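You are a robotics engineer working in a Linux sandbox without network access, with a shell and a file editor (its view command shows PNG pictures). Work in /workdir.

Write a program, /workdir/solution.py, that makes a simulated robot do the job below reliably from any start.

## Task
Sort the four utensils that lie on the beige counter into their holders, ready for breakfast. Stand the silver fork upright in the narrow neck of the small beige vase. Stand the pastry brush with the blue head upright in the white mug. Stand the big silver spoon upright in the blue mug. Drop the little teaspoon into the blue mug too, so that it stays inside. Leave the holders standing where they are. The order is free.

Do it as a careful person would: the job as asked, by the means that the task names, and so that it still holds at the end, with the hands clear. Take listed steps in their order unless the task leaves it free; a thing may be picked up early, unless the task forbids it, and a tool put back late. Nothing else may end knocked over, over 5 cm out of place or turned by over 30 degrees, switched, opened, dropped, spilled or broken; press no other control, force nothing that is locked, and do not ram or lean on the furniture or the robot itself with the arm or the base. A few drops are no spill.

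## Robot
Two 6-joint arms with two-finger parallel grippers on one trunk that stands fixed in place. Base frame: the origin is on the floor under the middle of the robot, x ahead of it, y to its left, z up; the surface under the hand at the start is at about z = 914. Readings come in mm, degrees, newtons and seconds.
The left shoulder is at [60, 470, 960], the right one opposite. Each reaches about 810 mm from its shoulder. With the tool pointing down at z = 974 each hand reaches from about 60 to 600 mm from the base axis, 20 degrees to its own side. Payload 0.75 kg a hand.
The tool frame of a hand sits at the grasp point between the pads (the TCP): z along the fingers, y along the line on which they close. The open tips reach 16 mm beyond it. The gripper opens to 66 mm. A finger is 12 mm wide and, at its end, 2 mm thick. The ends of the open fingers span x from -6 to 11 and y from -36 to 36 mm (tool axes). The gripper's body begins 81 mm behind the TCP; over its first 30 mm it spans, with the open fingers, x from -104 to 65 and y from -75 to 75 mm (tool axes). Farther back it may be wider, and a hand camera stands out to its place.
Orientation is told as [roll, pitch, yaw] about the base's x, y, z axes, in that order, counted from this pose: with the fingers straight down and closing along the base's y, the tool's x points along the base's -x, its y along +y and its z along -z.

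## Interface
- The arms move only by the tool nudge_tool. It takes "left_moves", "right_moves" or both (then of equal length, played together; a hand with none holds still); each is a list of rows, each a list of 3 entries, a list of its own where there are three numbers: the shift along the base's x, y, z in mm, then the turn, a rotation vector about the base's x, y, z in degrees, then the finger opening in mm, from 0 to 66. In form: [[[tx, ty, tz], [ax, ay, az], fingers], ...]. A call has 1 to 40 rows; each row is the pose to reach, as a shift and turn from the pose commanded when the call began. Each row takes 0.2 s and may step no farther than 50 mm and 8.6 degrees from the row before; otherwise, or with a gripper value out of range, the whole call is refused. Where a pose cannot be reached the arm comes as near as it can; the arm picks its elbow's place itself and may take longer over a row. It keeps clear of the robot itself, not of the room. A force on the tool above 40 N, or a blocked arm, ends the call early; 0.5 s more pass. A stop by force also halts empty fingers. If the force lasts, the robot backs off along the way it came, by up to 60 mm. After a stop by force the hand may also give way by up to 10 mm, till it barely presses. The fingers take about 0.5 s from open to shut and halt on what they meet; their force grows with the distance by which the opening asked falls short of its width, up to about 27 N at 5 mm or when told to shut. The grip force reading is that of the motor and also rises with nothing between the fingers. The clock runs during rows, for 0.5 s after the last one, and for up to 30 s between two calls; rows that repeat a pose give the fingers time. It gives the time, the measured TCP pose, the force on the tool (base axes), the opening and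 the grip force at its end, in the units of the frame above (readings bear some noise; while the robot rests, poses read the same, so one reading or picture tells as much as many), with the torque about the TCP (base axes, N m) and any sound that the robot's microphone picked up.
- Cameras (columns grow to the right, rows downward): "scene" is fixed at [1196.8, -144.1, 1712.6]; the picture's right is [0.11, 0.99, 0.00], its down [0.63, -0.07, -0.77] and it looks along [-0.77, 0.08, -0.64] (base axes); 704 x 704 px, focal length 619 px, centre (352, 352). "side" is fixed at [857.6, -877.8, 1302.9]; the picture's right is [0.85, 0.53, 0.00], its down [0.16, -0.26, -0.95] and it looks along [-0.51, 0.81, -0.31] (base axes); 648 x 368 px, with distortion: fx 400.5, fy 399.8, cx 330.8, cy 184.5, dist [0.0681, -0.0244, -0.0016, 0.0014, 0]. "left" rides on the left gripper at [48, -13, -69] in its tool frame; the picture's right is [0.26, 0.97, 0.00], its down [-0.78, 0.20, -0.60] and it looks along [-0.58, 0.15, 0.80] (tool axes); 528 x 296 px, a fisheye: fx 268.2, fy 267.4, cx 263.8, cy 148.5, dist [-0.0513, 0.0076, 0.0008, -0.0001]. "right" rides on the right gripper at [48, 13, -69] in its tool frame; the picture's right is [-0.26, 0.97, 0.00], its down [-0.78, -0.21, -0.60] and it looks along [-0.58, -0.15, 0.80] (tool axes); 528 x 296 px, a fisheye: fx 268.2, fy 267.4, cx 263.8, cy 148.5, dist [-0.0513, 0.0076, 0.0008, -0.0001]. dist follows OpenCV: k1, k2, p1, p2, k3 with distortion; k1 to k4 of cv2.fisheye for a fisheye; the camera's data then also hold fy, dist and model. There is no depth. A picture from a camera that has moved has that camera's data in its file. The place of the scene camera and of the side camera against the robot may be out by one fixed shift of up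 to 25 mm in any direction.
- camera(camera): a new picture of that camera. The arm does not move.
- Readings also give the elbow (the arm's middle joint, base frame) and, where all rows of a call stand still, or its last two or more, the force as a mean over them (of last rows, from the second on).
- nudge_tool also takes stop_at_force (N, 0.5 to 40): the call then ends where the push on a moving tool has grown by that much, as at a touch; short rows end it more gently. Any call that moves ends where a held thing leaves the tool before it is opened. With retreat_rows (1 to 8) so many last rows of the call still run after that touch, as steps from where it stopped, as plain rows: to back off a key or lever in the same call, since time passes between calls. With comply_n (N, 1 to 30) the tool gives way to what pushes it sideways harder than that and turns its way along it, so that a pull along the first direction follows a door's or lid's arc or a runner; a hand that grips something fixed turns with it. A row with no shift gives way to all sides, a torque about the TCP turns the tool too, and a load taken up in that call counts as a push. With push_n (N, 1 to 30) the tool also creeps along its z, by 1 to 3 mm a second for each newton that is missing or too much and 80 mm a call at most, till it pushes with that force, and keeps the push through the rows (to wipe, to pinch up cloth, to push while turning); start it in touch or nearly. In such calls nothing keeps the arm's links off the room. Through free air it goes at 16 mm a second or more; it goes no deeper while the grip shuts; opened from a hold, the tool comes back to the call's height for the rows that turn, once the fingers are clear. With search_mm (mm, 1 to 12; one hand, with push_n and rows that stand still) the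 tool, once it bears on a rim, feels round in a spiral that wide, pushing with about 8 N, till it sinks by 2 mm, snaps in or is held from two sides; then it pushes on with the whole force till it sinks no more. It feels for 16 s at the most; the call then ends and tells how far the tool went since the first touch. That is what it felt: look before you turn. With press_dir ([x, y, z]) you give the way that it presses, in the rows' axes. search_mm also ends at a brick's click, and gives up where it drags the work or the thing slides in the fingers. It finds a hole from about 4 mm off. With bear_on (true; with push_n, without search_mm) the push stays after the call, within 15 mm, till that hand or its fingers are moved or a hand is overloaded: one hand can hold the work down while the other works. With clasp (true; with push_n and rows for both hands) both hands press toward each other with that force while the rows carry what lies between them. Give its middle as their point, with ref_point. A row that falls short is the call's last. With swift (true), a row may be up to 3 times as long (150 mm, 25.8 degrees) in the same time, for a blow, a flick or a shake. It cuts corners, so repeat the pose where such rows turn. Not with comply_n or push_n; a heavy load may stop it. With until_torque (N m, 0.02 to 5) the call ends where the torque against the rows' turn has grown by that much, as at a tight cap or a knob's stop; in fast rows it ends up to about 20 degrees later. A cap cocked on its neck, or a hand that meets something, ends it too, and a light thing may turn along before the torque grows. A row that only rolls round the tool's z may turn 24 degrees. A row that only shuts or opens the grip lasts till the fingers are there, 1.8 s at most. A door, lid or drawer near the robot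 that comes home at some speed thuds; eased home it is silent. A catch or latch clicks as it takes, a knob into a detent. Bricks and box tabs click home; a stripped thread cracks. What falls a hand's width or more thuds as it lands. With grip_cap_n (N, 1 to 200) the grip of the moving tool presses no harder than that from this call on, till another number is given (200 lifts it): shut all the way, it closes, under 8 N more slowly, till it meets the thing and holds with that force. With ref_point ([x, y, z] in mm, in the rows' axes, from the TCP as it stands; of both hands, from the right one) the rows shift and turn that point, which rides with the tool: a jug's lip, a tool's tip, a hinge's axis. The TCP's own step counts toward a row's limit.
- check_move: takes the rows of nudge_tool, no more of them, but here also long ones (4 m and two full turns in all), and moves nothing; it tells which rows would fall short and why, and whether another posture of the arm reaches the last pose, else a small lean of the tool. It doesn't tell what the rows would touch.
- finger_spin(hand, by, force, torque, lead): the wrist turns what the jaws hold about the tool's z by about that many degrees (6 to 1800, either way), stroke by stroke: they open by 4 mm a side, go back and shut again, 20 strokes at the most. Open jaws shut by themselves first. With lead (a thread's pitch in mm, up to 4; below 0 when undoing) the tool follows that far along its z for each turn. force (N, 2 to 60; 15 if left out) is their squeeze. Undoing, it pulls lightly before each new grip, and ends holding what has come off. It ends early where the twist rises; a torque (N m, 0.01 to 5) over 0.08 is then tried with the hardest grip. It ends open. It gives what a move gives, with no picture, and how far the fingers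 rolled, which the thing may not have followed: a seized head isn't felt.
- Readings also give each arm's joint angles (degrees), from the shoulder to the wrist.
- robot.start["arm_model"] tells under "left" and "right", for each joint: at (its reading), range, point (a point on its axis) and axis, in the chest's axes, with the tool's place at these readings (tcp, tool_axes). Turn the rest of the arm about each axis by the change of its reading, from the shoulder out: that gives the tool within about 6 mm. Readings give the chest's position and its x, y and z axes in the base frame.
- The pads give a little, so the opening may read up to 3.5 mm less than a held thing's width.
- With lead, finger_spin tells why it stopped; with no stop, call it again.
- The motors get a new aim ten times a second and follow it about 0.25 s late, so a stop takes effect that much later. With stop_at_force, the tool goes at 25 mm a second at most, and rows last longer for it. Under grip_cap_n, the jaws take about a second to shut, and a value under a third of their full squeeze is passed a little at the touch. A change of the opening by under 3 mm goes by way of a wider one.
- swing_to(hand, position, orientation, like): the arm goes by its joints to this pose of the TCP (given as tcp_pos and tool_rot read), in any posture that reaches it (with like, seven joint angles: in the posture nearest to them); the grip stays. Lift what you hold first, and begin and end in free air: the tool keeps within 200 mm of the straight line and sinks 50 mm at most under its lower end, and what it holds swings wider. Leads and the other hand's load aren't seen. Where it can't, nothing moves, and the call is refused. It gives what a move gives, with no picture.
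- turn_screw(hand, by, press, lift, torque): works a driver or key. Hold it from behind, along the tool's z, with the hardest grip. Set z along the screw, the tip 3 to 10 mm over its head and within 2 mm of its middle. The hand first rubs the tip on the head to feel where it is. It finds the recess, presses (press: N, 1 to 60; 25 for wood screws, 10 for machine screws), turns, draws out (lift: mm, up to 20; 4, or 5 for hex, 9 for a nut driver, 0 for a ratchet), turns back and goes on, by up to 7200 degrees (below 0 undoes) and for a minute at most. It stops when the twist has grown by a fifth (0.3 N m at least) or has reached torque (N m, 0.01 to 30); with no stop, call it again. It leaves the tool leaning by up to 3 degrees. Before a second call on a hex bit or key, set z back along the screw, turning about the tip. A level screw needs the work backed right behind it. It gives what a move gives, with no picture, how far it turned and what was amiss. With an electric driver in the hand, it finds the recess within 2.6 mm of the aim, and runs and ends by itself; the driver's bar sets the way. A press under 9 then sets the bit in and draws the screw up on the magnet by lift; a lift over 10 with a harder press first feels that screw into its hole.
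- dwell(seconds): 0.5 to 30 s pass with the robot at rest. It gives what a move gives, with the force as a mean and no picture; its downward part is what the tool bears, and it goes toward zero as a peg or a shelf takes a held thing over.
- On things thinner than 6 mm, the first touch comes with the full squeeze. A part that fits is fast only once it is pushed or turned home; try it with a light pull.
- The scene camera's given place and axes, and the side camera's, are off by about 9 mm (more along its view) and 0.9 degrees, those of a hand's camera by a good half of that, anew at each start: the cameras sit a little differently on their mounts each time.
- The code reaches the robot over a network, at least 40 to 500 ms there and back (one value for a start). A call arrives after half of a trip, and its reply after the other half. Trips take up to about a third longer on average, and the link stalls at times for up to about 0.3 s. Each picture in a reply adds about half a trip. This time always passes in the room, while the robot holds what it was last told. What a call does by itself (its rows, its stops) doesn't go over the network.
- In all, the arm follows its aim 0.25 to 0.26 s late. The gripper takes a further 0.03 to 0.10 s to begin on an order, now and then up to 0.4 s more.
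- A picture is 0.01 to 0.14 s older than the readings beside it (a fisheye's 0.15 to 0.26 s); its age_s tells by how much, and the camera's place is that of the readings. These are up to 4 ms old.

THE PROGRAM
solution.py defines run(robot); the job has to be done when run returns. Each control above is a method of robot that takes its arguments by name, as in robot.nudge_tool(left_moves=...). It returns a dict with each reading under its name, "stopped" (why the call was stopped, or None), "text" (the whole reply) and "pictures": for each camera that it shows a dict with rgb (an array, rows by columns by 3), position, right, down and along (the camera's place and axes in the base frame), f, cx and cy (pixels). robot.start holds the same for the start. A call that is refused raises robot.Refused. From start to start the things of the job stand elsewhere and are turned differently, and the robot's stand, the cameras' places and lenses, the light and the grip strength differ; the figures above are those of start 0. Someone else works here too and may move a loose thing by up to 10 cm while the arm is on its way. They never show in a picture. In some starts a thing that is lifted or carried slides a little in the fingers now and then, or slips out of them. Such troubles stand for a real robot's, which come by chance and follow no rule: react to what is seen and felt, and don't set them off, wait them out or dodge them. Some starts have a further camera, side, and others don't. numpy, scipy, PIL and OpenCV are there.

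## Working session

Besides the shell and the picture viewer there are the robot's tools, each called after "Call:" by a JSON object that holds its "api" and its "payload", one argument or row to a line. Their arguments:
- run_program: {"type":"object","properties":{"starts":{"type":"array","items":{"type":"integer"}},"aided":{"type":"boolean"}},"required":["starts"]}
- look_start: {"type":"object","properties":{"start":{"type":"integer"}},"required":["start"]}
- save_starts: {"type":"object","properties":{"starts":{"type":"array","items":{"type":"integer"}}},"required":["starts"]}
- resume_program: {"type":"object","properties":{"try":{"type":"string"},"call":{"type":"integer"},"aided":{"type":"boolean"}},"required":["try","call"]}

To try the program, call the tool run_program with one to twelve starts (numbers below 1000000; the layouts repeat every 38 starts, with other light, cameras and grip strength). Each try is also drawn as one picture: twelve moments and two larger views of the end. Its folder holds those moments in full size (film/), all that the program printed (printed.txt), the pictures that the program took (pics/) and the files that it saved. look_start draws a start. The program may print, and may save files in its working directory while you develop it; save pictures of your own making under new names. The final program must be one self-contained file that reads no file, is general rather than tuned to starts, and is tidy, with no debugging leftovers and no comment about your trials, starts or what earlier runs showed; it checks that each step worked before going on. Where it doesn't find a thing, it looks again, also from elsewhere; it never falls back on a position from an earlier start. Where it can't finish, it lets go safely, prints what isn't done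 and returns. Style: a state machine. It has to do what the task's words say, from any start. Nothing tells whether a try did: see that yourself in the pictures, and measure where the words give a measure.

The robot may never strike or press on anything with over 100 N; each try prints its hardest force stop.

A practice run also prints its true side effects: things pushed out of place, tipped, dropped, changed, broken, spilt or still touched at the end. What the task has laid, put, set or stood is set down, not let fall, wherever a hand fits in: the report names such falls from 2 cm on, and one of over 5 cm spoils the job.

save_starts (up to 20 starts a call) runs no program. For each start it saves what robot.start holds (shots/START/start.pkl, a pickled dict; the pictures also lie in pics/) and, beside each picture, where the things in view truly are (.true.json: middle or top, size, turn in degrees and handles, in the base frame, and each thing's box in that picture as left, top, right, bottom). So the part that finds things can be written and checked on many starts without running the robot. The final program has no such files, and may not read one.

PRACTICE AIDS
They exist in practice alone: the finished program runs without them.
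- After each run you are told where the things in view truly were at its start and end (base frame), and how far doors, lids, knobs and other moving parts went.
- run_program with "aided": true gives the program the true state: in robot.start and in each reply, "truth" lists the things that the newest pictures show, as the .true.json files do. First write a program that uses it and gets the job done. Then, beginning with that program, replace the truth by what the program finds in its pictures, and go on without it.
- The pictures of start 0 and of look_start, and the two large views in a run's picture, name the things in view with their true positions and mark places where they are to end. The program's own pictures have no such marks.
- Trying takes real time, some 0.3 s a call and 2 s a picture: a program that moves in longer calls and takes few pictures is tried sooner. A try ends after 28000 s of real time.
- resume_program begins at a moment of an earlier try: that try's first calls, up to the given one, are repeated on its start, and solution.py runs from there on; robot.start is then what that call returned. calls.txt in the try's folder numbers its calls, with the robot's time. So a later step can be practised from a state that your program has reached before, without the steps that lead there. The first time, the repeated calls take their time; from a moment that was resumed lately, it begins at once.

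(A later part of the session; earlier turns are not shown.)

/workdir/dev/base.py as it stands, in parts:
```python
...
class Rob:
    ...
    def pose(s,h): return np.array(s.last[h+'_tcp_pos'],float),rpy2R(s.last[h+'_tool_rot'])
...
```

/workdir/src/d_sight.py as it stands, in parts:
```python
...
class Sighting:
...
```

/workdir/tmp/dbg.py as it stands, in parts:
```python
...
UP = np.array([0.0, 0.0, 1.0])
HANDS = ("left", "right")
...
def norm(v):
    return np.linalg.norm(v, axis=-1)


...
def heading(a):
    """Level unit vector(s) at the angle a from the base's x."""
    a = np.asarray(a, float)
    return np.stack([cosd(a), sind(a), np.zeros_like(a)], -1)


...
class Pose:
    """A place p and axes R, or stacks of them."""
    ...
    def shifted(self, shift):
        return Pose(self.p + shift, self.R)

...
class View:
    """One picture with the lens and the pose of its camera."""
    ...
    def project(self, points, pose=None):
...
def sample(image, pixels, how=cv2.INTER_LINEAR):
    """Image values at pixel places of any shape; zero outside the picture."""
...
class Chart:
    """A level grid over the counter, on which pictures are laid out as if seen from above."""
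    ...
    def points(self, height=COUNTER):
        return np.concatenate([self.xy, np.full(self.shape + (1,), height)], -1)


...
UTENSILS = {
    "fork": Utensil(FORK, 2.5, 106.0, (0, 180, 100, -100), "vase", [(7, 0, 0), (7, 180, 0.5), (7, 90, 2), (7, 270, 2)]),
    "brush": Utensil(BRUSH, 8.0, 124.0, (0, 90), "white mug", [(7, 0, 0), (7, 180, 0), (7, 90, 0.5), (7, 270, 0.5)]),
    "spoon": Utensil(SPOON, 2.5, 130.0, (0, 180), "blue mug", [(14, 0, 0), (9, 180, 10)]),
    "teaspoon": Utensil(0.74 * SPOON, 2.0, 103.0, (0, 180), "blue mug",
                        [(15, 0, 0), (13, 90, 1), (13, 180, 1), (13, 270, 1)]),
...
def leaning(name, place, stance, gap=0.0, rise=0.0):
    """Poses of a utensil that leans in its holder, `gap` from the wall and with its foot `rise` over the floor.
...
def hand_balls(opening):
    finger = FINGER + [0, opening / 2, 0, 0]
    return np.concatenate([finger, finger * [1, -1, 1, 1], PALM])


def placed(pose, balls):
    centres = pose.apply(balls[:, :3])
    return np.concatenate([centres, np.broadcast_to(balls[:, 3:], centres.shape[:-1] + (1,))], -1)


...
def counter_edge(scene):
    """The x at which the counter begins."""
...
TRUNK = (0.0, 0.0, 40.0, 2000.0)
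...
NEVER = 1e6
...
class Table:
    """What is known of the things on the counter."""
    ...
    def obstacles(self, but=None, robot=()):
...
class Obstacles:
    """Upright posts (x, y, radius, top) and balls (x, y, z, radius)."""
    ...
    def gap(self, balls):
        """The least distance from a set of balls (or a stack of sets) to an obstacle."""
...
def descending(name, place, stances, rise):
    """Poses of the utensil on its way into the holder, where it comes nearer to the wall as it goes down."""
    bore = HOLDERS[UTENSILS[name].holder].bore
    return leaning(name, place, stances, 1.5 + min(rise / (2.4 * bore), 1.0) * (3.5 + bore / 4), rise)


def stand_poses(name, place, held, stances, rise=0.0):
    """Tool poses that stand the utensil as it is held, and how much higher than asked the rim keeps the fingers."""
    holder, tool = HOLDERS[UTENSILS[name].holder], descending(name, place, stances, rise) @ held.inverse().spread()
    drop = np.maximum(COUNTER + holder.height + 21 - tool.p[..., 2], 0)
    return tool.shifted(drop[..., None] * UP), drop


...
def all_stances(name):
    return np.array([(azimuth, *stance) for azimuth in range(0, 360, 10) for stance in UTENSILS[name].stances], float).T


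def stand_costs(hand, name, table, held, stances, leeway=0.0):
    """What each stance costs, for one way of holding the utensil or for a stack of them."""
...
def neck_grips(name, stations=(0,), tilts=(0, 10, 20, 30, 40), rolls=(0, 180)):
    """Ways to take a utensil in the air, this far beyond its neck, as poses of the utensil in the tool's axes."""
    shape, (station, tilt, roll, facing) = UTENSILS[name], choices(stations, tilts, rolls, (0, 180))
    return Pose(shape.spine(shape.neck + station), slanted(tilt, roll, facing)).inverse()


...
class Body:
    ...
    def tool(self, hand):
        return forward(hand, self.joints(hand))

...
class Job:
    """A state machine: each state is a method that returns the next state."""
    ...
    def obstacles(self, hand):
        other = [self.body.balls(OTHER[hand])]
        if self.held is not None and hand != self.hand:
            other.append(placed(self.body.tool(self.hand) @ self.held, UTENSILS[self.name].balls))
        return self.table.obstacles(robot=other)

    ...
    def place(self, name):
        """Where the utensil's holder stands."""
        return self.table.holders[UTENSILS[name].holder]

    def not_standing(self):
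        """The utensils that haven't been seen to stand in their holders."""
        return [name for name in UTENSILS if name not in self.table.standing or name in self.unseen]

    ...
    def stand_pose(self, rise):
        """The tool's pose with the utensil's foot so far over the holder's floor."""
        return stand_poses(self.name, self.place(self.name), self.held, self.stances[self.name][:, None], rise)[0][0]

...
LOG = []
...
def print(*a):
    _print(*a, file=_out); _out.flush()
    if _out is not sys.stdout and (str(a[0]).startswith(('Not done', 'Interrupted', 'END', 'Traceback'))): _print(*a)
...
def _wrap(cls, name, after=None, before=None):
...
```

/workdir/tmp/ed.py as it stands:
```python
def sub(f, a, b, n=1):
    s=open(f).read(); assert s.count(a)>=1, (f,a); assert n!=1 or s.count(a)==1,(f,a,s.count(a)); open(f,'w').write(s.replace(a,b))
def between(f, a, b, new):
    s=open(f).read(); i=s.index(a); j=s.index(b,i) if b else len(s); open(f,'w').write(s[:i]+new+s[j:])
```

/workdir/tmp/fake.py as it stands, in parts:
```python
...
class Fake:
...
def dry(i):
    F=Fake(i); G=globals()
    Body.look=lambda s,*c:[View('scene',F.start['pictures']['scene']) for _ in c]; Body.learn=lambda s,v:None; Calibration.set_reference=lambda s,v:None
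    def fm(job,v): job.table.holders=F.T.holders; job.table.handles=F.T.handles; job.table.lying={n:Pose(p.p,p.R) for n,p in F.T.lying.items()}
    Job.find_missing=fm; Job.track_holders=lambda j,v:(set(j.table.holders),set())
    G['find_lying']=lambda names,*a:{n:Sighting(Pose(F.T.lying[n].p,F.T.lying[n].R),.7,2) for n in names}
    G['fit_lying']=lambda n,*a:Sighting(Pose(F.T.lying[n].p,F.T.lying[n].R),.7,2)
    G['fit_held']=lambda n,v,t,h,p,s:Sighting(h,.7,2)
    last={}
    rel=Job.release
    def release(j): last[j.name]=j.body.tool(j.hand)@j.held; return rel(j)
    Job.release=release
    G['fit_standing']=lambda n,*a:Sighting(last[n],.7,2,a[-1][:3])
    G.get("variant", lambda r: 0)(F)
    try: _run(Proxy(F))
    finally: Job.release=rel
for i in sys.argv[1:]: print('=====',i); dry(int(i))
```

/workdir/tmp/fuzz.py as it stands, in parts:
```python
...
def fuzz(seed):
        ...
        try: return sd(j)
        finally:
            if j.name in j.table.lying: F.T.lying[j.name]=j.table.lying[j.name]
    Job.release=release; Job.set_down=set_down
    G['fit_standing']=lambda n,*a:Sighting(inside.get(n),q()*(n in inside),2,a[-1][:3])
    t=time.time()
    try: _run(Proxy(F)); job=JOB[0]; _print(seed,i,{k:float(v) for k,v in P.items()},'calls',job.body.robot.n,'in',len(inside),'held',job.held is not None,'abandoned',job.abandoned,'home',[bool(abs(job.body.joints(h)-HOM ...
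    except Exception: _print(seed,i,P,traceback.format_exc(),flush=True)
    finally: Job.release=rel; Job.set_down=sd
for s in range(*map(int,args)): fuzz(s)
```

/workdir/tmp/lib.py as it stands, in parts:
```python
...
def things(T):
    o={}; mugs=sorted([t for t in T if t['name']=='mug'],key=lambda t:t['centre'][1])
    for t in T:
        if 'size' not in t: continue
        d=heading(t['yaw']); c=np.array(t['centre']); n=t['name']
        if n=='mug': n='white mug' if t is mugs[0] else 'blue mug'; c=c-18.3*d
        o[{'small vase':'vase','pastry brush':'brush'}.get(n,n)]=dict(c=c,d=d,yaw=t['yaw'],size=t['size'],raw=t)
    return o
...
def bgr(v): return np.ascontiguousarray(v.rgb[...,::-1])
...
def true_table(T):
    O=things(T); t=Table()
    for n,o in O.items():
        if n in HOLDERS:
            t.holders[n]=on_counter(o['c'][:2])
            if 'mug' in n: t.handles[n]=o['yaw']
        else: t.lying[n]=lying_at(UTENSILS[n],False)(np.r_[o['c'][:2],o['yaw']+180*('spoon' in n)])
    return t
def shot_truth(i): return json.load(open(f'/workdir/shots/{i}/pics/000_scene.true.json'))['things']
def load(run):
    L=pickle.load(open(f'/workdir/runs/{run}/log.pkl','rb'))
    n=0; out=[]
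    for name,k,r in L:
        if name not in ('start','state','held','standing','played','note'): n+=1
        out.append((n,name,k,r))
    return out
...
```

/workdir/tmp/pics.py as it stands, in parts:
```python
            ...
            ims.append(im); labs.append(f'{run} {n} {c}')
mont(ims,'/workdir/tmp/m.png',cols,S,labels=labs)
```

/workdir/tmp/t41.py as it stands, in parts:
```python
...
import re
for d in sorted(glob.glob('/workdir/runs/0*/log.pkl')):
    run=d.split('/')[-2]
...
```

```bash
cd /workdir; cat > tmp/ev.py <<'E'
# dry runs: how tight are the placements?
import sys; sys.argv, args = sys.argv[:1], sys.argv[1:]
exec(open('/workdir/tmp/fake.py').read())
import io
_out=open('/dev/null','w')
notes=[]
def _rel(job):
    n=job.name; t=job.table; st=job.stances[n][:,None]; pl=job.place(n)
    others=[placed(p,UTENSILS[m].balls) for m,p in t.standing.items() if m!=n]
    c=stand_costs(job.hand,n,t,job.held,st,5.)[0]
    s='%s:%s az%d/%d c%.1f'%(n[:2],job.hand[0].upper(),st[0,0],st[2,0],c)
    if others:
        ob=Obstacles(np.array([TRUNK]),np.concatenate(others)); tool=job.stand_pose(0.)
        fg=min(float(ob.gap(placed(tool.shifted(z*UP),hand_balls(o)))) for z in range(0,120,15) for o in (0.,23.,46.))
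        own=float(ob.gap(np.concatenate([placed(descending(n,pl,st,r),UTENSILS[n].balls) for r in (0,30,60)],1))[0])
        if n=='teaspoon' or fg<15: s+=' fing%.0f'%fg
        if n=='teaspoon' or own<15: s+=' own%.0f'%own
        if n=='teaspoon': s+=' drop%.0f'%stand_poses(n,pl,job.held,st)[1][0]
    notes.append(s+' |')
_wrap(Job,'release',before=_rel)
for s_,l_ in (('hand_over','H'),('set_down','SET'),('give_up','GIVEUP'),('recover','rec')): _wrap(Job,s_,before=lambda j,l_=l_:notes.append(l_))
_F=Fake.__init__
def init(s,i):
    _F(s,i%38)
    if i>=38:
        rng=np.random.default_rng(i)
        while True:
            n=rng.choice(['blue mug','blue mug','white mug','vase']); p=s.T.holders[n]+rng.uniform(50,100)*heading(rng.uniform(0,360))
            t=Table(holders={n:p},handles={k:v for k,v in s.T.handles.items() if k==n})
            if all(norm(p-q)>95 for m,q in s.T.holders.items() if m!=n) and 320<p[0]<710 and all(t.obstacles().gap(placed(Pose(q.p,q.R),UTENSILS[m].balls))>15 for m,q in s.T.lying.items()): break
        s.T.holders[n]=p; notes.append('%s->%s'%(n[:2],p[:2].round().astype(int)))
Fake.__init__=init
for i in args:
    notes.clear(); LOG.clear(); t0=time.process_time()
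    try: dry(int(i))
    except Exception: notes.append(traceback.format_exc()[-600:])
    j=JOB[0]; _print(i,'MISSING %s'%j.not_standing() if j.not_standing() else '',j.body.robot.n,'%.0fs'%(time.process_time()-t0),' '.join(notes),flush=True)
E
cat > tmp/ev.sh <<'E'
# ev.sh from to out
cat /workdir/src/[a-z]_*.py /workdir/dev/debug.py > /workdir/tmp/dbg.py
export OMP_NUM_THREADS=1 OPENBLAS_NUM_THREADS=1
python tmp/ev.py $(seq $1 2 $2) > tmp/oa.txt 2>&1 &
python tmp/ev.py $(seq $(($1+1)) 2 $2) > tmp/ob.txt 2>&1; wait
sort -n tmp/oa.txt tmp/ob.txt | tee tmp/$3
E
time bash tmp/ev.sh 0 37 ev_base.txt
```

```text
  File "<string>", line 1136, in plan_handover
  File "<string>", line 1480, in run
  File "<string>", line 1769, in hand_over
  File "<string>", line 2019, in g
  File "<string>", line 2019, in g
  File "numpy/random/_common.pyx", line 387, in numpy.random._common.check_array_constraint
  File "numpy/random/_common.pyx", line 524, in numpy.random._common.cont_broadcast_2
  File "numpy/random/_common.pyx", line 619, in numpy.random._common.cont
  File "numpy/random/_generator.pyx", line 1112, in numpy.random._generator.Generator.uniform
0  114 5s fo:R az240/0 c0.4 | br:R az250/0 c0.0 | H sp:R az90/0 c0.0 | te:L az210/0 c2.5 fing36 own-6 drop8 |
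Interrupted in carry: the arm fell short
Interrupted in carry: the arm fell short
Not done: the fork is not seen in the vase.
ValueError: high - low < 0
1  118 4s H fo:L az300/0 c0.3 | br:R az120/180 c0.0 | sp:L az110/0 c0.0 | te:L az280/270 c2.8 fing28 own-3 drop4 |
2  145 7s H fo:L az300/0 c0.4 | br:R az100/180 c0.0 | SET H sp:R az200/180 c10.0 | te:L az60/0 c1.6 fing47 own-1 drop8 |
3  117 3s fo:R az250/0 c0.4 | br:R az110/180 c0.0 | H sp:R az210/180 c10.0 | te:L az30/90 c2.2 fing32 own0 drop4 |
4  114 4s H fo:L az120/180 c1.0 | br:R az170/0 c0.5 | sp:L az100/0 c0.0 | te:L az250/270 c2.9 fing19 own-4 drop5 |
5  107 3s fo:R az240/0 c0.5 | br:R az160/0 c0.0 | sp:L az90/0 c0.0 | te:L az260/270 c2.8 fing28 own-3 drop5 |
6  107 3s fo:R az270/0 c0.3 | br:R az290/0 c0.0 | sp:L az100/0 c0.0 | te:L az260/270 c2.8 fing24 own-4 drop5 |
7  117 3s H fo:L az310/0 c0.5 | br:L az140/0 c0.2 | sp:L az90/0 c0.0 | te:L az270/270 c2.8 fing30 own-3 drop5 |
8  106 4s fo:R az260/0 c0.4 | br:R az160/0 c0.1 | sp:L az90/0 c0.0 | te:L az210/0 c2.4 fing18 own-6 drop8 |
9  117 4s H fo:L az310/0 c0.5 | br:R az260/0 c0.0 | sp:L az80/0 c0.0 | te:L az210/0 c2.3 fing42 own-5 drop7 |
10  106 3s fo:R az250/0 c0.4 | br:R az270/0 c0.0 | sp:L az100/0 c0.0 | te:L az240/270 c3.2 fing16 own-5 drop5 |
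11  119 4s H fo:L az350/0 c0.6 | br:R az170/0 c0.9 | sp:L az100/0 c0.0 | te:L az260/270 c2.9 fing23 own-4 drop4 |
12  109 4s fo:R az280/0 c0.4 | br:R az290/0 c0.0 | sp:L az70/0 c0.0 | te:L az210/0 c2.2 fing47 own-4 drop9 |
13  116 3s fo:R az240/0 c0.4 | br:R az300/0 c0.0 | H sp:R az30/0 c0.3 | te:L az190/0 c1.7 fing55 own-2 drop9 |
14  104 3s fo:R az260/0 c0.4 | br:R az150/0 c0.0 | sp:L az200/0 c0.1 | te:L az60/0 c2.4 fing44 own-4 drop12 |
15  109 3s fo:R az190/0 c0.3 | br:R az290/0 c0.0 | sp:L az180/0 c0.4 | te:L az50/0 c2.3 fing43 own-5 drop8 |
16  112 3s fo:R az260/0 c0.3 | br:R az270/0 c0.0 | sp:L az90/0 c0.1 | te:L az250/270 c2.8 fing23 own-4 drop5 |
17  105 3s fo:R az240/0 c0.4 | br:R az280/0 c0.0 | sp:L az80/0 c0.0 | te:L az210/0 c2.3 fing43 own-5 drop8 |
18  108 3s fo:R az240/0 c0.4 | br:R az120/180 c0.0 | sp:L az210/0 c0.1 | te:L az70/0 c2.4 fing44 own-4 drop12 |
19  110 3s fo:R az250/0 c0.3 | br:R az270/0 c0.0 | sp:L az90/0 c0.0 | te:L az250/270 c2.8 fing24 own-4 drop5 |
20  105 3s fo:R az270/0 c0.4 | br:R az280/0 c0.0 | sp:L az80/0 c0.0 | te:L az270/270 c2.8 fing30 own-3 drop5 |
21  109 3s fo:R az240/0 c0.3 | br:R az170/0 c0.4 | sp:L az100/0 c0.0 | te:L az280/270 c2.8 fing30 own-3 drop4 |
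22  108 3s fo:R az290/0 c0.4 | br:R az100/180 c0.0 | sp:L az60/0 c0.1 | te:L az240/270 c2.8 fing24 own-3 drop5 |
23  103 3s fo:R az210/0 c1.6 | br:R az180/0 c0.0 | sp:L az80/0 c0.0 | te:L az210/0 c3.1 fing40 own-5 drop16 |
24 MISSING ['spoon', 'teaspoon'] 68 2s fo:R az250/0 c0.4 | br:R az160/0 c0.0 | H "<string>", line 1986, in run
25  114 3s fo:R az240/0 c0.4 | rec br:R az210/0 c0.1 | sp:L az70/0 c0.0 | te:L az270/270 c2.8 fing31 own-3 drop5 |
26  178 10s fo:R az250/0 c0.6 | H br:L az140/180 c0.5 | SET SET H sp:R az170/180 c10.3 | SET te:L az160/0 c10.9 fing-7 own-24 drop10 |
27  112 4s fo:R az240/0 c0.4 | br:R az180/0 c0.0 | sp:L az110/0 c0.0 | H te:R az320/90 c3.1 fing19 own-4 drop11 |
28 MISSING ['fork'] 224 19s SET SET SET SET SET SET SET SET GIVEUP br:R az280/0 c0.0 | sp:L az80/0 c0.6 | te:L az200/0 c2.4 fing36 own-6 drop9 |
29  102 3s fo:R az260/0 c0.4 | br:R az300/0 c0.0 | sp:L az100/0 c0.0 | te:L az240/270 c3.6 fing14 own-5 drop8 |
30  110 3s fo:R az260/0 c0.4 | br:R az290/0 c0.0 | sp:L az80/0 c0.5 | te:L az230/270 c2.9 fing25 own-4 drop1 |
31  105 3s fo:R az260/0 c0.4 | br:R az10/180 c0.0 | sp:L az70/0 c0.0 | te:L az210/0 c2.2 fing50 own-4 drop5 |
32  118 3s H fo:L az130/180 c0.9 | br:R az260/0 c0.0 | sp:L az200/0 c0.0 | te:L az50/0 c3.3 fing33 own-4 drop23 |
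33  107 4s fo:R az230/0 c0.7 | br:R az290/0 c0.0 | sp:L az80/0 c0.0 | te:L az210/0 c2.3 fing43 own-5 drop8 |
34  140 7s H fo:L az130/180 c1.0 | H br:L az170/180 c0.0 | sp:L az80/0 c0.0 | H te:R az220/180 c3.0 fing31 own-2 drop10 |
35  106 3s fo:R az250/0 c0.4 | br:R az310/180 c0.0 | sp:L az80/0 c0.0 | te:L az260/270 c2.8 fing29 own-3 drop5 |
36  132 4s fo:R az260/0 c0.4 | H rec br:L az150/180 c0.0 | sp:L az90/0 c0.0 | te:L az270/270 c2.7 fing29 own-3 drop5 |
37  116 4s fo:R az250/0 c0.4 | br:R az280/0 c0.0 | H sp:R az70/0 c0.0 | te:L az250/270 c2.8 fing30 own-3 drop5 |
real	1m34.024s
user	2m34.217s
sys	0m1.264s
```

```bash
cd /workdir; cat > tmp/t72.py <<'E'
import sys; sys.path.insert(0,'/workdir/tmp')
from lib import *
for i in range(38):
    s=pickle.load(open(f'shots/{i}/start.pkl','rb')); v=View('scene',s['pictures']['scene'])
    T=shot_truth(i); O=things(T)
    print(i,counter_edge(v),v.pose.p.round(),[ (t['name'][:6],t['centre'][0]) for t in T if 'drawer' in t['name']][:1], sorted(O))
E
python tmp/t72.py | cut -c1-170; ls -la shots/24 shots/24/pics shots/28
```

```text
0 273.0 [1197. -144. 1713.] [('cutler', 486.0)] ['blue mug', 'brush', 'fork', 'spoon', 'teaspoon', 'vase', 'white mug']
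1 258.0 [ 596. -508. 1888.] [] ['blue mug', 'brush', 'fork', 'spoon', 'teaspoon', 'vase', 'white mug']
2 363.0 [1081. -454. 1652.] [] ['blue mug', 'brush', 'fork', 'spoon', 'teaspoon', 'vase', 'white mug']
3 234.0 [ 812. -669. 1580.] [] ['blue mug', 'brush', 'fork', 'spoon', 'teaspoon', 'vase', 'white mug']
4 282.0 [1002.  524. 1662.] [] ['blue mug', 'brush', 'fork', 'spoon', 'teaspoon', 'vase', 'white mug']
5 291.0 [1129. -300. 1606.] [] ['blue mug', 'brush', 'fork', 'spoon', 'teaspoon', 'vase', 'white mug']
6 264.0 [ 682.  711. 1560.] [] ['blue mug', 'brush', 'fork', 'spoon', 'teaspoon', 'vase', 'white mug']
7 252.0 [ 902. -628. 1578.] [('towel ', 486.0)] ['blue mug', 'brush', 'fork', 'spoon', 'teaspoon', 'vase', 'white mug']
8 309.0 [ 779. -664. 1662.] [] ['blue mug', 'brush', 'fork', 'spoon', 'teaspoon', 'vase', 'white mug']
9 231.0 [ 513. -577. 1917.] [] ['blue mug', 'brush', 'fork', 'spoon', 'teaspoon', 'vase', 'white mug']
10 273.0 [ 699. -491. 1838.] [] ['blue mug', 'brush', 'fork', 'spoon', 'teaspoon', 'vase', 'white mug']
11 291.0 [1008. -588. 1597.] [] ['blue mug', 'brush', 'fork', 'spoon', 'teaspoon', 'vase', 'white mug']
12 312.0 [ 938.  -70. 1874.] [] ['blue mug', 'brush', 'fork', 'spoon', 'teaspoon', 'vase', 'white mug']
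13 267.0 [ 822. -479. 1807.] [] ['blue mug', 'brush', 'fork', 'spoon', 'teaspoon', 'vase', 'white mug']
14 288.0 [ 895.  193. 1850.] [] ['blue mug', 'brush', 'fork', 'spoon', 'teaspoon', 'vase', 'white mug']
15 249.0 [ 948. -530. 1583.] [] ['blue mug', 'brush', 'fork', 'spoon', 'teaspoon', 'vase', 'white mug']
16 312.0 [ 920.  581. 1652.] [] ['blue mug', 'brush', 'fork', 'spoon', 'teaspoon', 'vase', 'white mug']
17 258.0 [ 948.  128. 1844.] [] ['blue mug', 'brush', 'fork', 'spoon', 'teaspoon', 'vase', 'white mug']
18 342.0 [ 836.  578. 1688.] [] ['blue mug', 'brush', 'fork', 'spoon', 'teaspoon', 'vase', 'white mug']
19 249.0 [1171.  106. 1631.] [] ['blue mug', 'brush', 'fork', 'spoon', 'teaspoon', 'vase', 'white mug']
20 246.0 [ 592.  653. 1850.] [] ['blue mug', 'brush', 'fork', 'spoon', 'teaspoon', 'vase', 'white mug']
21 261.0 [ 525.  614. 1790.] [] ['blue mug', 'brush', 'fork', 'spoon', 'teaspoon', 'vase', 'white mug']
22 243.0 [ 823. -616. 1643.] [] ['blue mug', 'brush', 'fork', 'spoon', 'teaspoon', 'vase', 'white mug']
23 258.0 [ 988. -166. 1705.] [] ['blue mug', 'brush', 'fork', 'spoon', 'teaspoon', 'vase', 'white mug']
24 552.0 [1263.  293. 1617.] [] ['blue mug', 'brush', 'fork', 'spoon', 'teaspoon', 'vase', 'white mug']
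25 195.0 [ 350. -625. 1824.] [] ['blue mug', 'brush', 'fork', 'spoon', 'teaspoon', 'vase', 'white mug']
26 219.0 [ 669.  709. 1750.] [] ['blue mug', 'brush', 'fork', 'spoon', 'teaspoon', 'vase', 'white mug']
27 282.0 [1112. -262. 1776.] [] ['blue mug', 'brush', 'fork', 'spoon', 'teaspoon', 'vase', 'white mug']
28 240.0 [ 940. -514. 1704.] [] ['blue mug', 'brush', 'fork', 'spoon', 'teaspoon', 'vase', 'white mug']
29 237.0 [ 949. -135. 1803.] [] ['blue mug', 'brush', 'fork', 'spoon', 'teaspoon', 'vase', 'white mug']
30 273.0 [1648.  573. 2051.] [] ['blue mug', 'brush', 'fork', 'spoon', 'teaspoon', 'vase', 'white mug']
31 303.0 [ 859. -274. 1853.] [] ['blue mug', 'brush', 'fork', 'spoon', 'teaspoon', 'vase', 'white mug']
32 246.0 [ 991.  201. 1856.] [('towel ', 486.0)] ['blue mug', 'brush', 'fork', 'spoon', 'teaspoon', 'vase', 'white mug']
33 252.0 [1090.  239. 1637.] [('towel ', 486.0)] ['blue mug', 'brush', 'fork', 'spoon', 'teaspoon', 'vase', 'white mug']
34 201.0 [ 944.  654. 1575.] [('towel ', 436.0)] ['blue mug', 'brush', 'fork', 'spoon', 'teaspoon', 'vase', 'white mug']
35 273.0 [1057. -286. 1758.] [] ['blue mug', 'brush', 'fork', 'spoon', 'teaspoon', 'vase', 'white mug']
36 303.0 [ 112.  439. 1850.] [] ['blue mug', 'brush', 'fork', 'spoon', 'teaspoon', 'vase', 'white mug']
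37 264.0 [1031.   31. 1840.] [] ['blue mug', 'brush', 'fork', 'spoon', 'teaspoon', 'vase', 'white mug']
shots/24:
total 3084
drwxr-xr-x  3 agent agent    4096 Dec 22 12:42 .
drwxr-xr-x 40 agent agent    4096 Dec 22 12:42 ..
drwxr-xr-x  2 agent agent    4096 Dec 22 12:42 pics
-rw-r--r--  1 agent agent 3145301 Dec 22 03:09 start.pkl

shots/24/pics:
total 1508
drwxr-xr-x 2 agent agent   4096 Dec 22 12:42 .
drwxr-xr-x 3 agent agent   4096 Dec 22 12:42 ..
-rw-r--r-- 1 agent agent    270 Jan  1  1970 000_left.json
-rw-r--r-- 1 agent agent 222465 Jan  1  1970 000_left.png
-rw-r--r-- 1 agent agent   1238 Jan  1  1970 000_left.true.json
-rw-r--r-- 1 agent agent    276 Jan  1  1970 000_right.json
-rw-r--r-- 1 agent agent 215033 Jan  1  1970 000_right.png
-rw-r--r-- 1 agent agent   1327 Jan  1  1970 000_right.true.json
-rw-r--r-- 1 agent agent    197 Jan  1  1970 000_scene.json
-rw-r--r-- 1 agent agent 743945 Jan  1  1970 000_scene.png
-rw-r--r-- 1 agent agent   1414 Jan  1  1970 000_scene.true.json
-rw-r--r-- 1 agent agent    276 Jan  1  1970 000_side.json
-rw-r--r-- 1 agent agent 313196 Jan  1  1970 000_side.png
-rw-r--r-- 1 agent agent   1414 Jan  1  1970 000_side.true.json

shots/28:
total 3084
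drwxr-xr-x  3 agent agent    4096 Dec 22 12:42 .
drwxr-xr-x 40 agent agent    4096 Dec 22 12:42 ..
drwxr-xr-x  2 agent agent    4096 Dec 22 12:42 pics
-rw-r--r--  1 agent agent 3145291 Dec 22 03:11 start.pkl
```

```bash
cd /workdir; cat > tmp/t73.py <<'E'
import sys; sys.path.insert(0,'/workdir/tmp')
from lib import *
ims=[]
for i in (24,2,18):
    s=pickle.load(open(f'shots/{i}/start.pkl','rb')); v=View('scene',s['pictures']['scene'])
    chart = Chart(3.0, (150.0, -500.0), (700.0, 500.0))
    rgb = sample(v.rgb, v.project(chart.points())).astype(np.float32)
    usual = np.median(rgb[-60:][rgb[-60:].max(2) > 0], axis=0)
    pale = (rgb > 0.62 * usual).all(2).mean(1)
    print(i,usual,np.round(pale[::4],2))
    ims+= [cv2.resize(bgr(v),(500,500))]
    ims+= [cv2.resize(np.vstack([rgb[...,::-1].astype(np.uint8),np.repeat(((rgb > 0.62 * usual).all(2)*255).astype(np.uint8)[...,None],3,2)]),(500,500))]
cv2.imwrite('tmp/m.png',np.vstack([np.hstack(ims[0::2]),np.hstack(ims[1::2])]))
for f in sorted(glob.glob('runs/0*/log.pkl')):
    L=pickle.load(open(f,'rb')); e=[k['edge'] for n,k,r in L if n=='state' and 'edge' in k]
    if e: print(f[5:-8],e[-1],end='; ')
E
python tmp/t73.py
```

```text
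24 [209. 185. 151.] [1.   1.   1.   0.99 0.98 0.98 0.99 0.95 0.93 0.93 0.93 0.91 0.9  0.89 0.9  0.87 0.88 0.88 0.87 0.86 0.88 0.9  0.91 0.92 0.95 0.98 0.98 0.95 0.9  0.87 0.86 0.85 0.88 0.91 0.96 0.97 0.98 0.98 0.97
 0.96 0.95 0.96 0.99 0.99 0.99 1.  ]
2 [204. 166. 124.] [0.   0.   0.   0.   0.   0.   0.   0.   0.   0.   0.   0.01 0.05 0.05 0.03 0.16 0.15 0.22 0.68 0.92 0.88 0.83 0.83 0.83 0.81 0.75 0.76 0.84 0.89 0.86 0.87 0.91 0.93 0.92 0.89 0.87 0.86 0.88 0.91
 0.92 0.91 0.93 0.97 0.97 0.95 0.94]
18 [191. 162. 132.] [0.   0.   0.   0.   0.   0.   0.   0.   0.   0.   0.   0.   0.   0.   0.   0.06 0.1  0.98 0.96 0.96 0.97 0.98 1.   0.99 0.99 0.98 0.97 0.98 0.93 0.88 0.84 0.84 0.8  0.78 0.77 0.79 0.8  0.81 0.82
 0.84 0.84 0.84 0.83 0.84 0.83 0.82]
005_start12 321.0; 005_start3 270.0; 006_start10 273.0; 006_start3 270.0; 006_start5 315.0; 006_start6 258.0; 006_start8 309.0; 007_start11 312.0; 007_start13 270.0; 007_start14 306.0; 007_start16 321.0; 007_start19 261.0; 007_start2 372.0; 007_start4 321.0; 007_start45 264.0; 007_start46 306.0; 007_start47 225.0; 008_start76 261.0; 008_start77 276.0; 008_start81 321.0; 008_start83 264.0; 008_start86 264.0; 008_start87 312.0; 008_start89 264.0; 008_start93 258.0; 009_start115 264.0; 009_start118 324.0; 009_start122 315.0; 009_start123 222.0; 009_start126 321.0; 009_start128 306.0; 009_start130 318.0; 009_start132 312.0; 009_start133 261.0; 011_start153 264.0; 011_start155 270.0; 011_start157 312.0; 011_start158 273.0; 011_start159 270.0; 011_start162 276.0; 011_start169 261.0; 011_start78 363.0; 011_start79 267.0; 012_start190 261.0; 012_start194 321.0; 012_start198 315.0; 012_start20 261.0; 012_start202 324.0; 012_start21 258.0; 012_start23 273.0; 012_start24 213.0; 012_start25 210.0; 012_start27 327.0; 021_start266 270.0; 021_start269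 270.0; 021_start272 261.0; 021_start275 222.0; 021_start278 321.0; 021_start281 258.0; 021_start284 324.0; 021_start287 267.0; 
```

View /workdir/tmp/m.png

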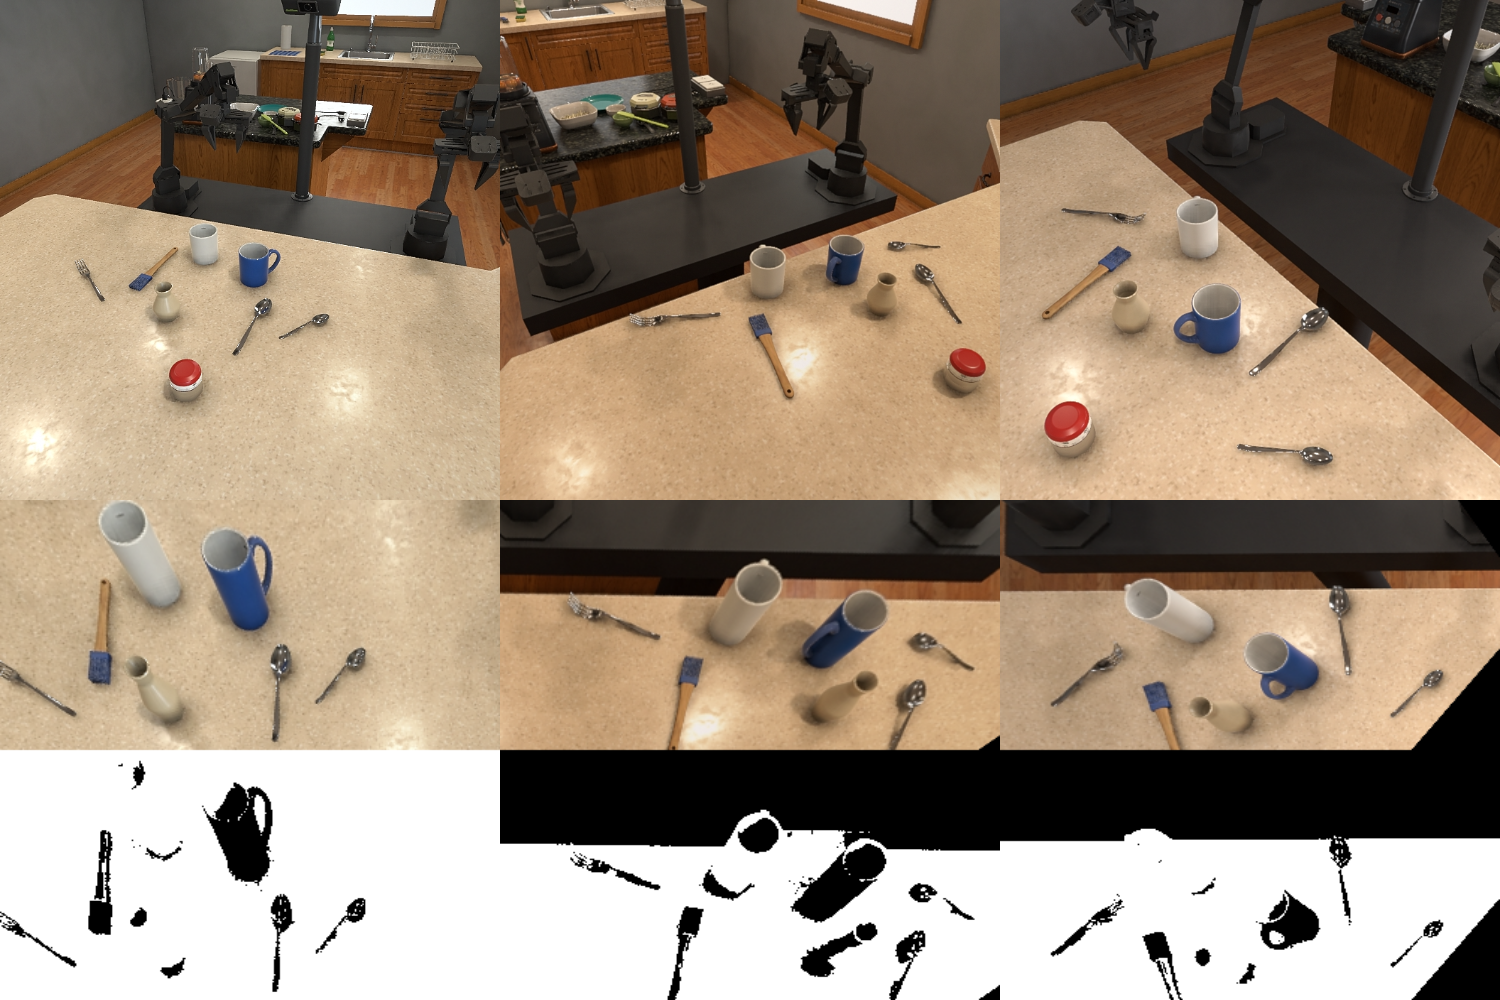

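```bash
cd /workdir; PYTHONPATH=tmp python - <<'E'
from ed import *
sub('src/d_sight.py','Chart(3.0, (150.0, -500.0), (700.0, 500.0))','Chart(3.0, (90.0, -500.0), (700.0, 500.0))')
sub('tmp/fake.py',"    Job.release=release\n","""    Job.release=release
    sd=Job.set_down
    def set_down(j):
        try: return sd(j)
        finally:
            if j.name in j.table.lying: F.T.lying[j.name]=j.table.lying[j.name]
    Job.set_down=set_down
""")
sub('tmp/fake.py',"finally: Job.release=rel\n","finally: Job.release=rel; Job.set_down=sd\n")
sub('tmp/fake.py',"G['fit_standing']=lambda n,*a:Sighting(last[n],.7,2,a[-1][:3])","""def fs(n,v,place,solids,stance):
        st=np.array([stance[0],{'fork':22,'brush':11,'spoon':17.6,'teaspoon':18}[n],stance[2]]); return Sighting(leaning(n,place,st),.7,2,st)
    G['fit_standing']=fs""")
E
python tmp/t72.py | awk '{printf "%s:%s ",$1,$2}'; echo
cat > tmp/t74.py <<'E'
import sys; sys.path.insert(0,'/workdir/tmp')
from lib import *
t=true_table(shot_truth(26)); t.lying={}
print(t.holders,t.handles)
def show(name,tag):
    st=all_stances(name)
    for h in HANDS:
        c=stand_costs(h,name,t,neck_grips(name,(0,),(-10,0,10,20,30,40)),st).min(0)
        for k in range(len(UTENSILS[name].stances)):
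            n=len(UTENSILS[name].stances)
            s=' '.join('%d:%.1f'%(a,x) for a,x in zip(st[0,k::n],c[k::n]) if x<NEVER)
            if s: print(tag,name,h,'roll',st[2,k],s)
show('spoon','empty'); show('teaspoon','empty')
t.standing={'fork':leaning('fork',t.holders['vase'],np.array([250,22.,0])),'brush':leaning('brush',t.holders['white mug'],np.array([145,11.,180]))}
show('spoon','full'); show('teaspoon','full')
E
python tmp/t74.py
```

```text
0:273.0 1:258.0 2:363.0 3:234.0 4:282.0 5:291.0 6:264.0 7:252.0 8:309.0 9:231.0 10:273.0 11:291.0 12:312.0 13:267.0 14:288.0 15:249.0 16:312.0 17:258.0 18:342.0 19:249.0 20:246.0 21:261.0 22:243.0 23:258.0 24:123.0 25:195.0 26:219.0 27:282.0 28:240.0 29:237.0 30:273.0 31:303.0 32:246.0 33:252.0 34:201.0 35:273.0 36:303.0 37:264.0 
{'blue mug': array([658.36, -69.29, 914.  ]), 'vase': array([ 678., -172.,  914.]), 'white mug': array([ 519.96, -176.3 ,  914.  ])} {'blue mug': 88.0, 'white mug': 109.0}
empty spoon left roll 180.0 130:11.1 150:10.5
empty spoon right roll 0.0 170:0.9 180:0.0 190:0.0 200:0.5 210:2.7 220:2.8 230:1.4 240:0.4 250:0.3
empty spoon right roll 180.0 170:10.7 180:10.0 190:10.2 200:10.3 210:11.3 220:11.2 230:10.8 240:10.8 250:10.2
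empty teaspoon left roll 0.0 130:3.4 150:2.9
empty teaspoon left roll 180.0 150:2.3
empty teaspoon right roll 0.0 170:2.2 180:1.1 190:1.1 240:1.1 250:2.7
empty teaspoon right roll 90.0 140:2.4 160:3.3 270:1.7 280:4.0
empty teaspoon right roll 180.0 180:2.0 190:2.5 200:3.9 240:2.2
empty teaspoon right roll 270.0 100:3.4 110:4.3 120:2.8 160:3.4 270:2.3
full spoon left roll 180.0 130:11.1 150:10.5
full spoon right roll 0.0 170:0.9
full spoon right roll 180.0 170:10.7
full teaspoon left roll 0.0 130:3.4 150:2.9
full teaspoon left roll 180.0 150:2.3
full teaspoon right roll 0.0 170:2.2
full teaspoon right roll 270.0 100:3.4
```

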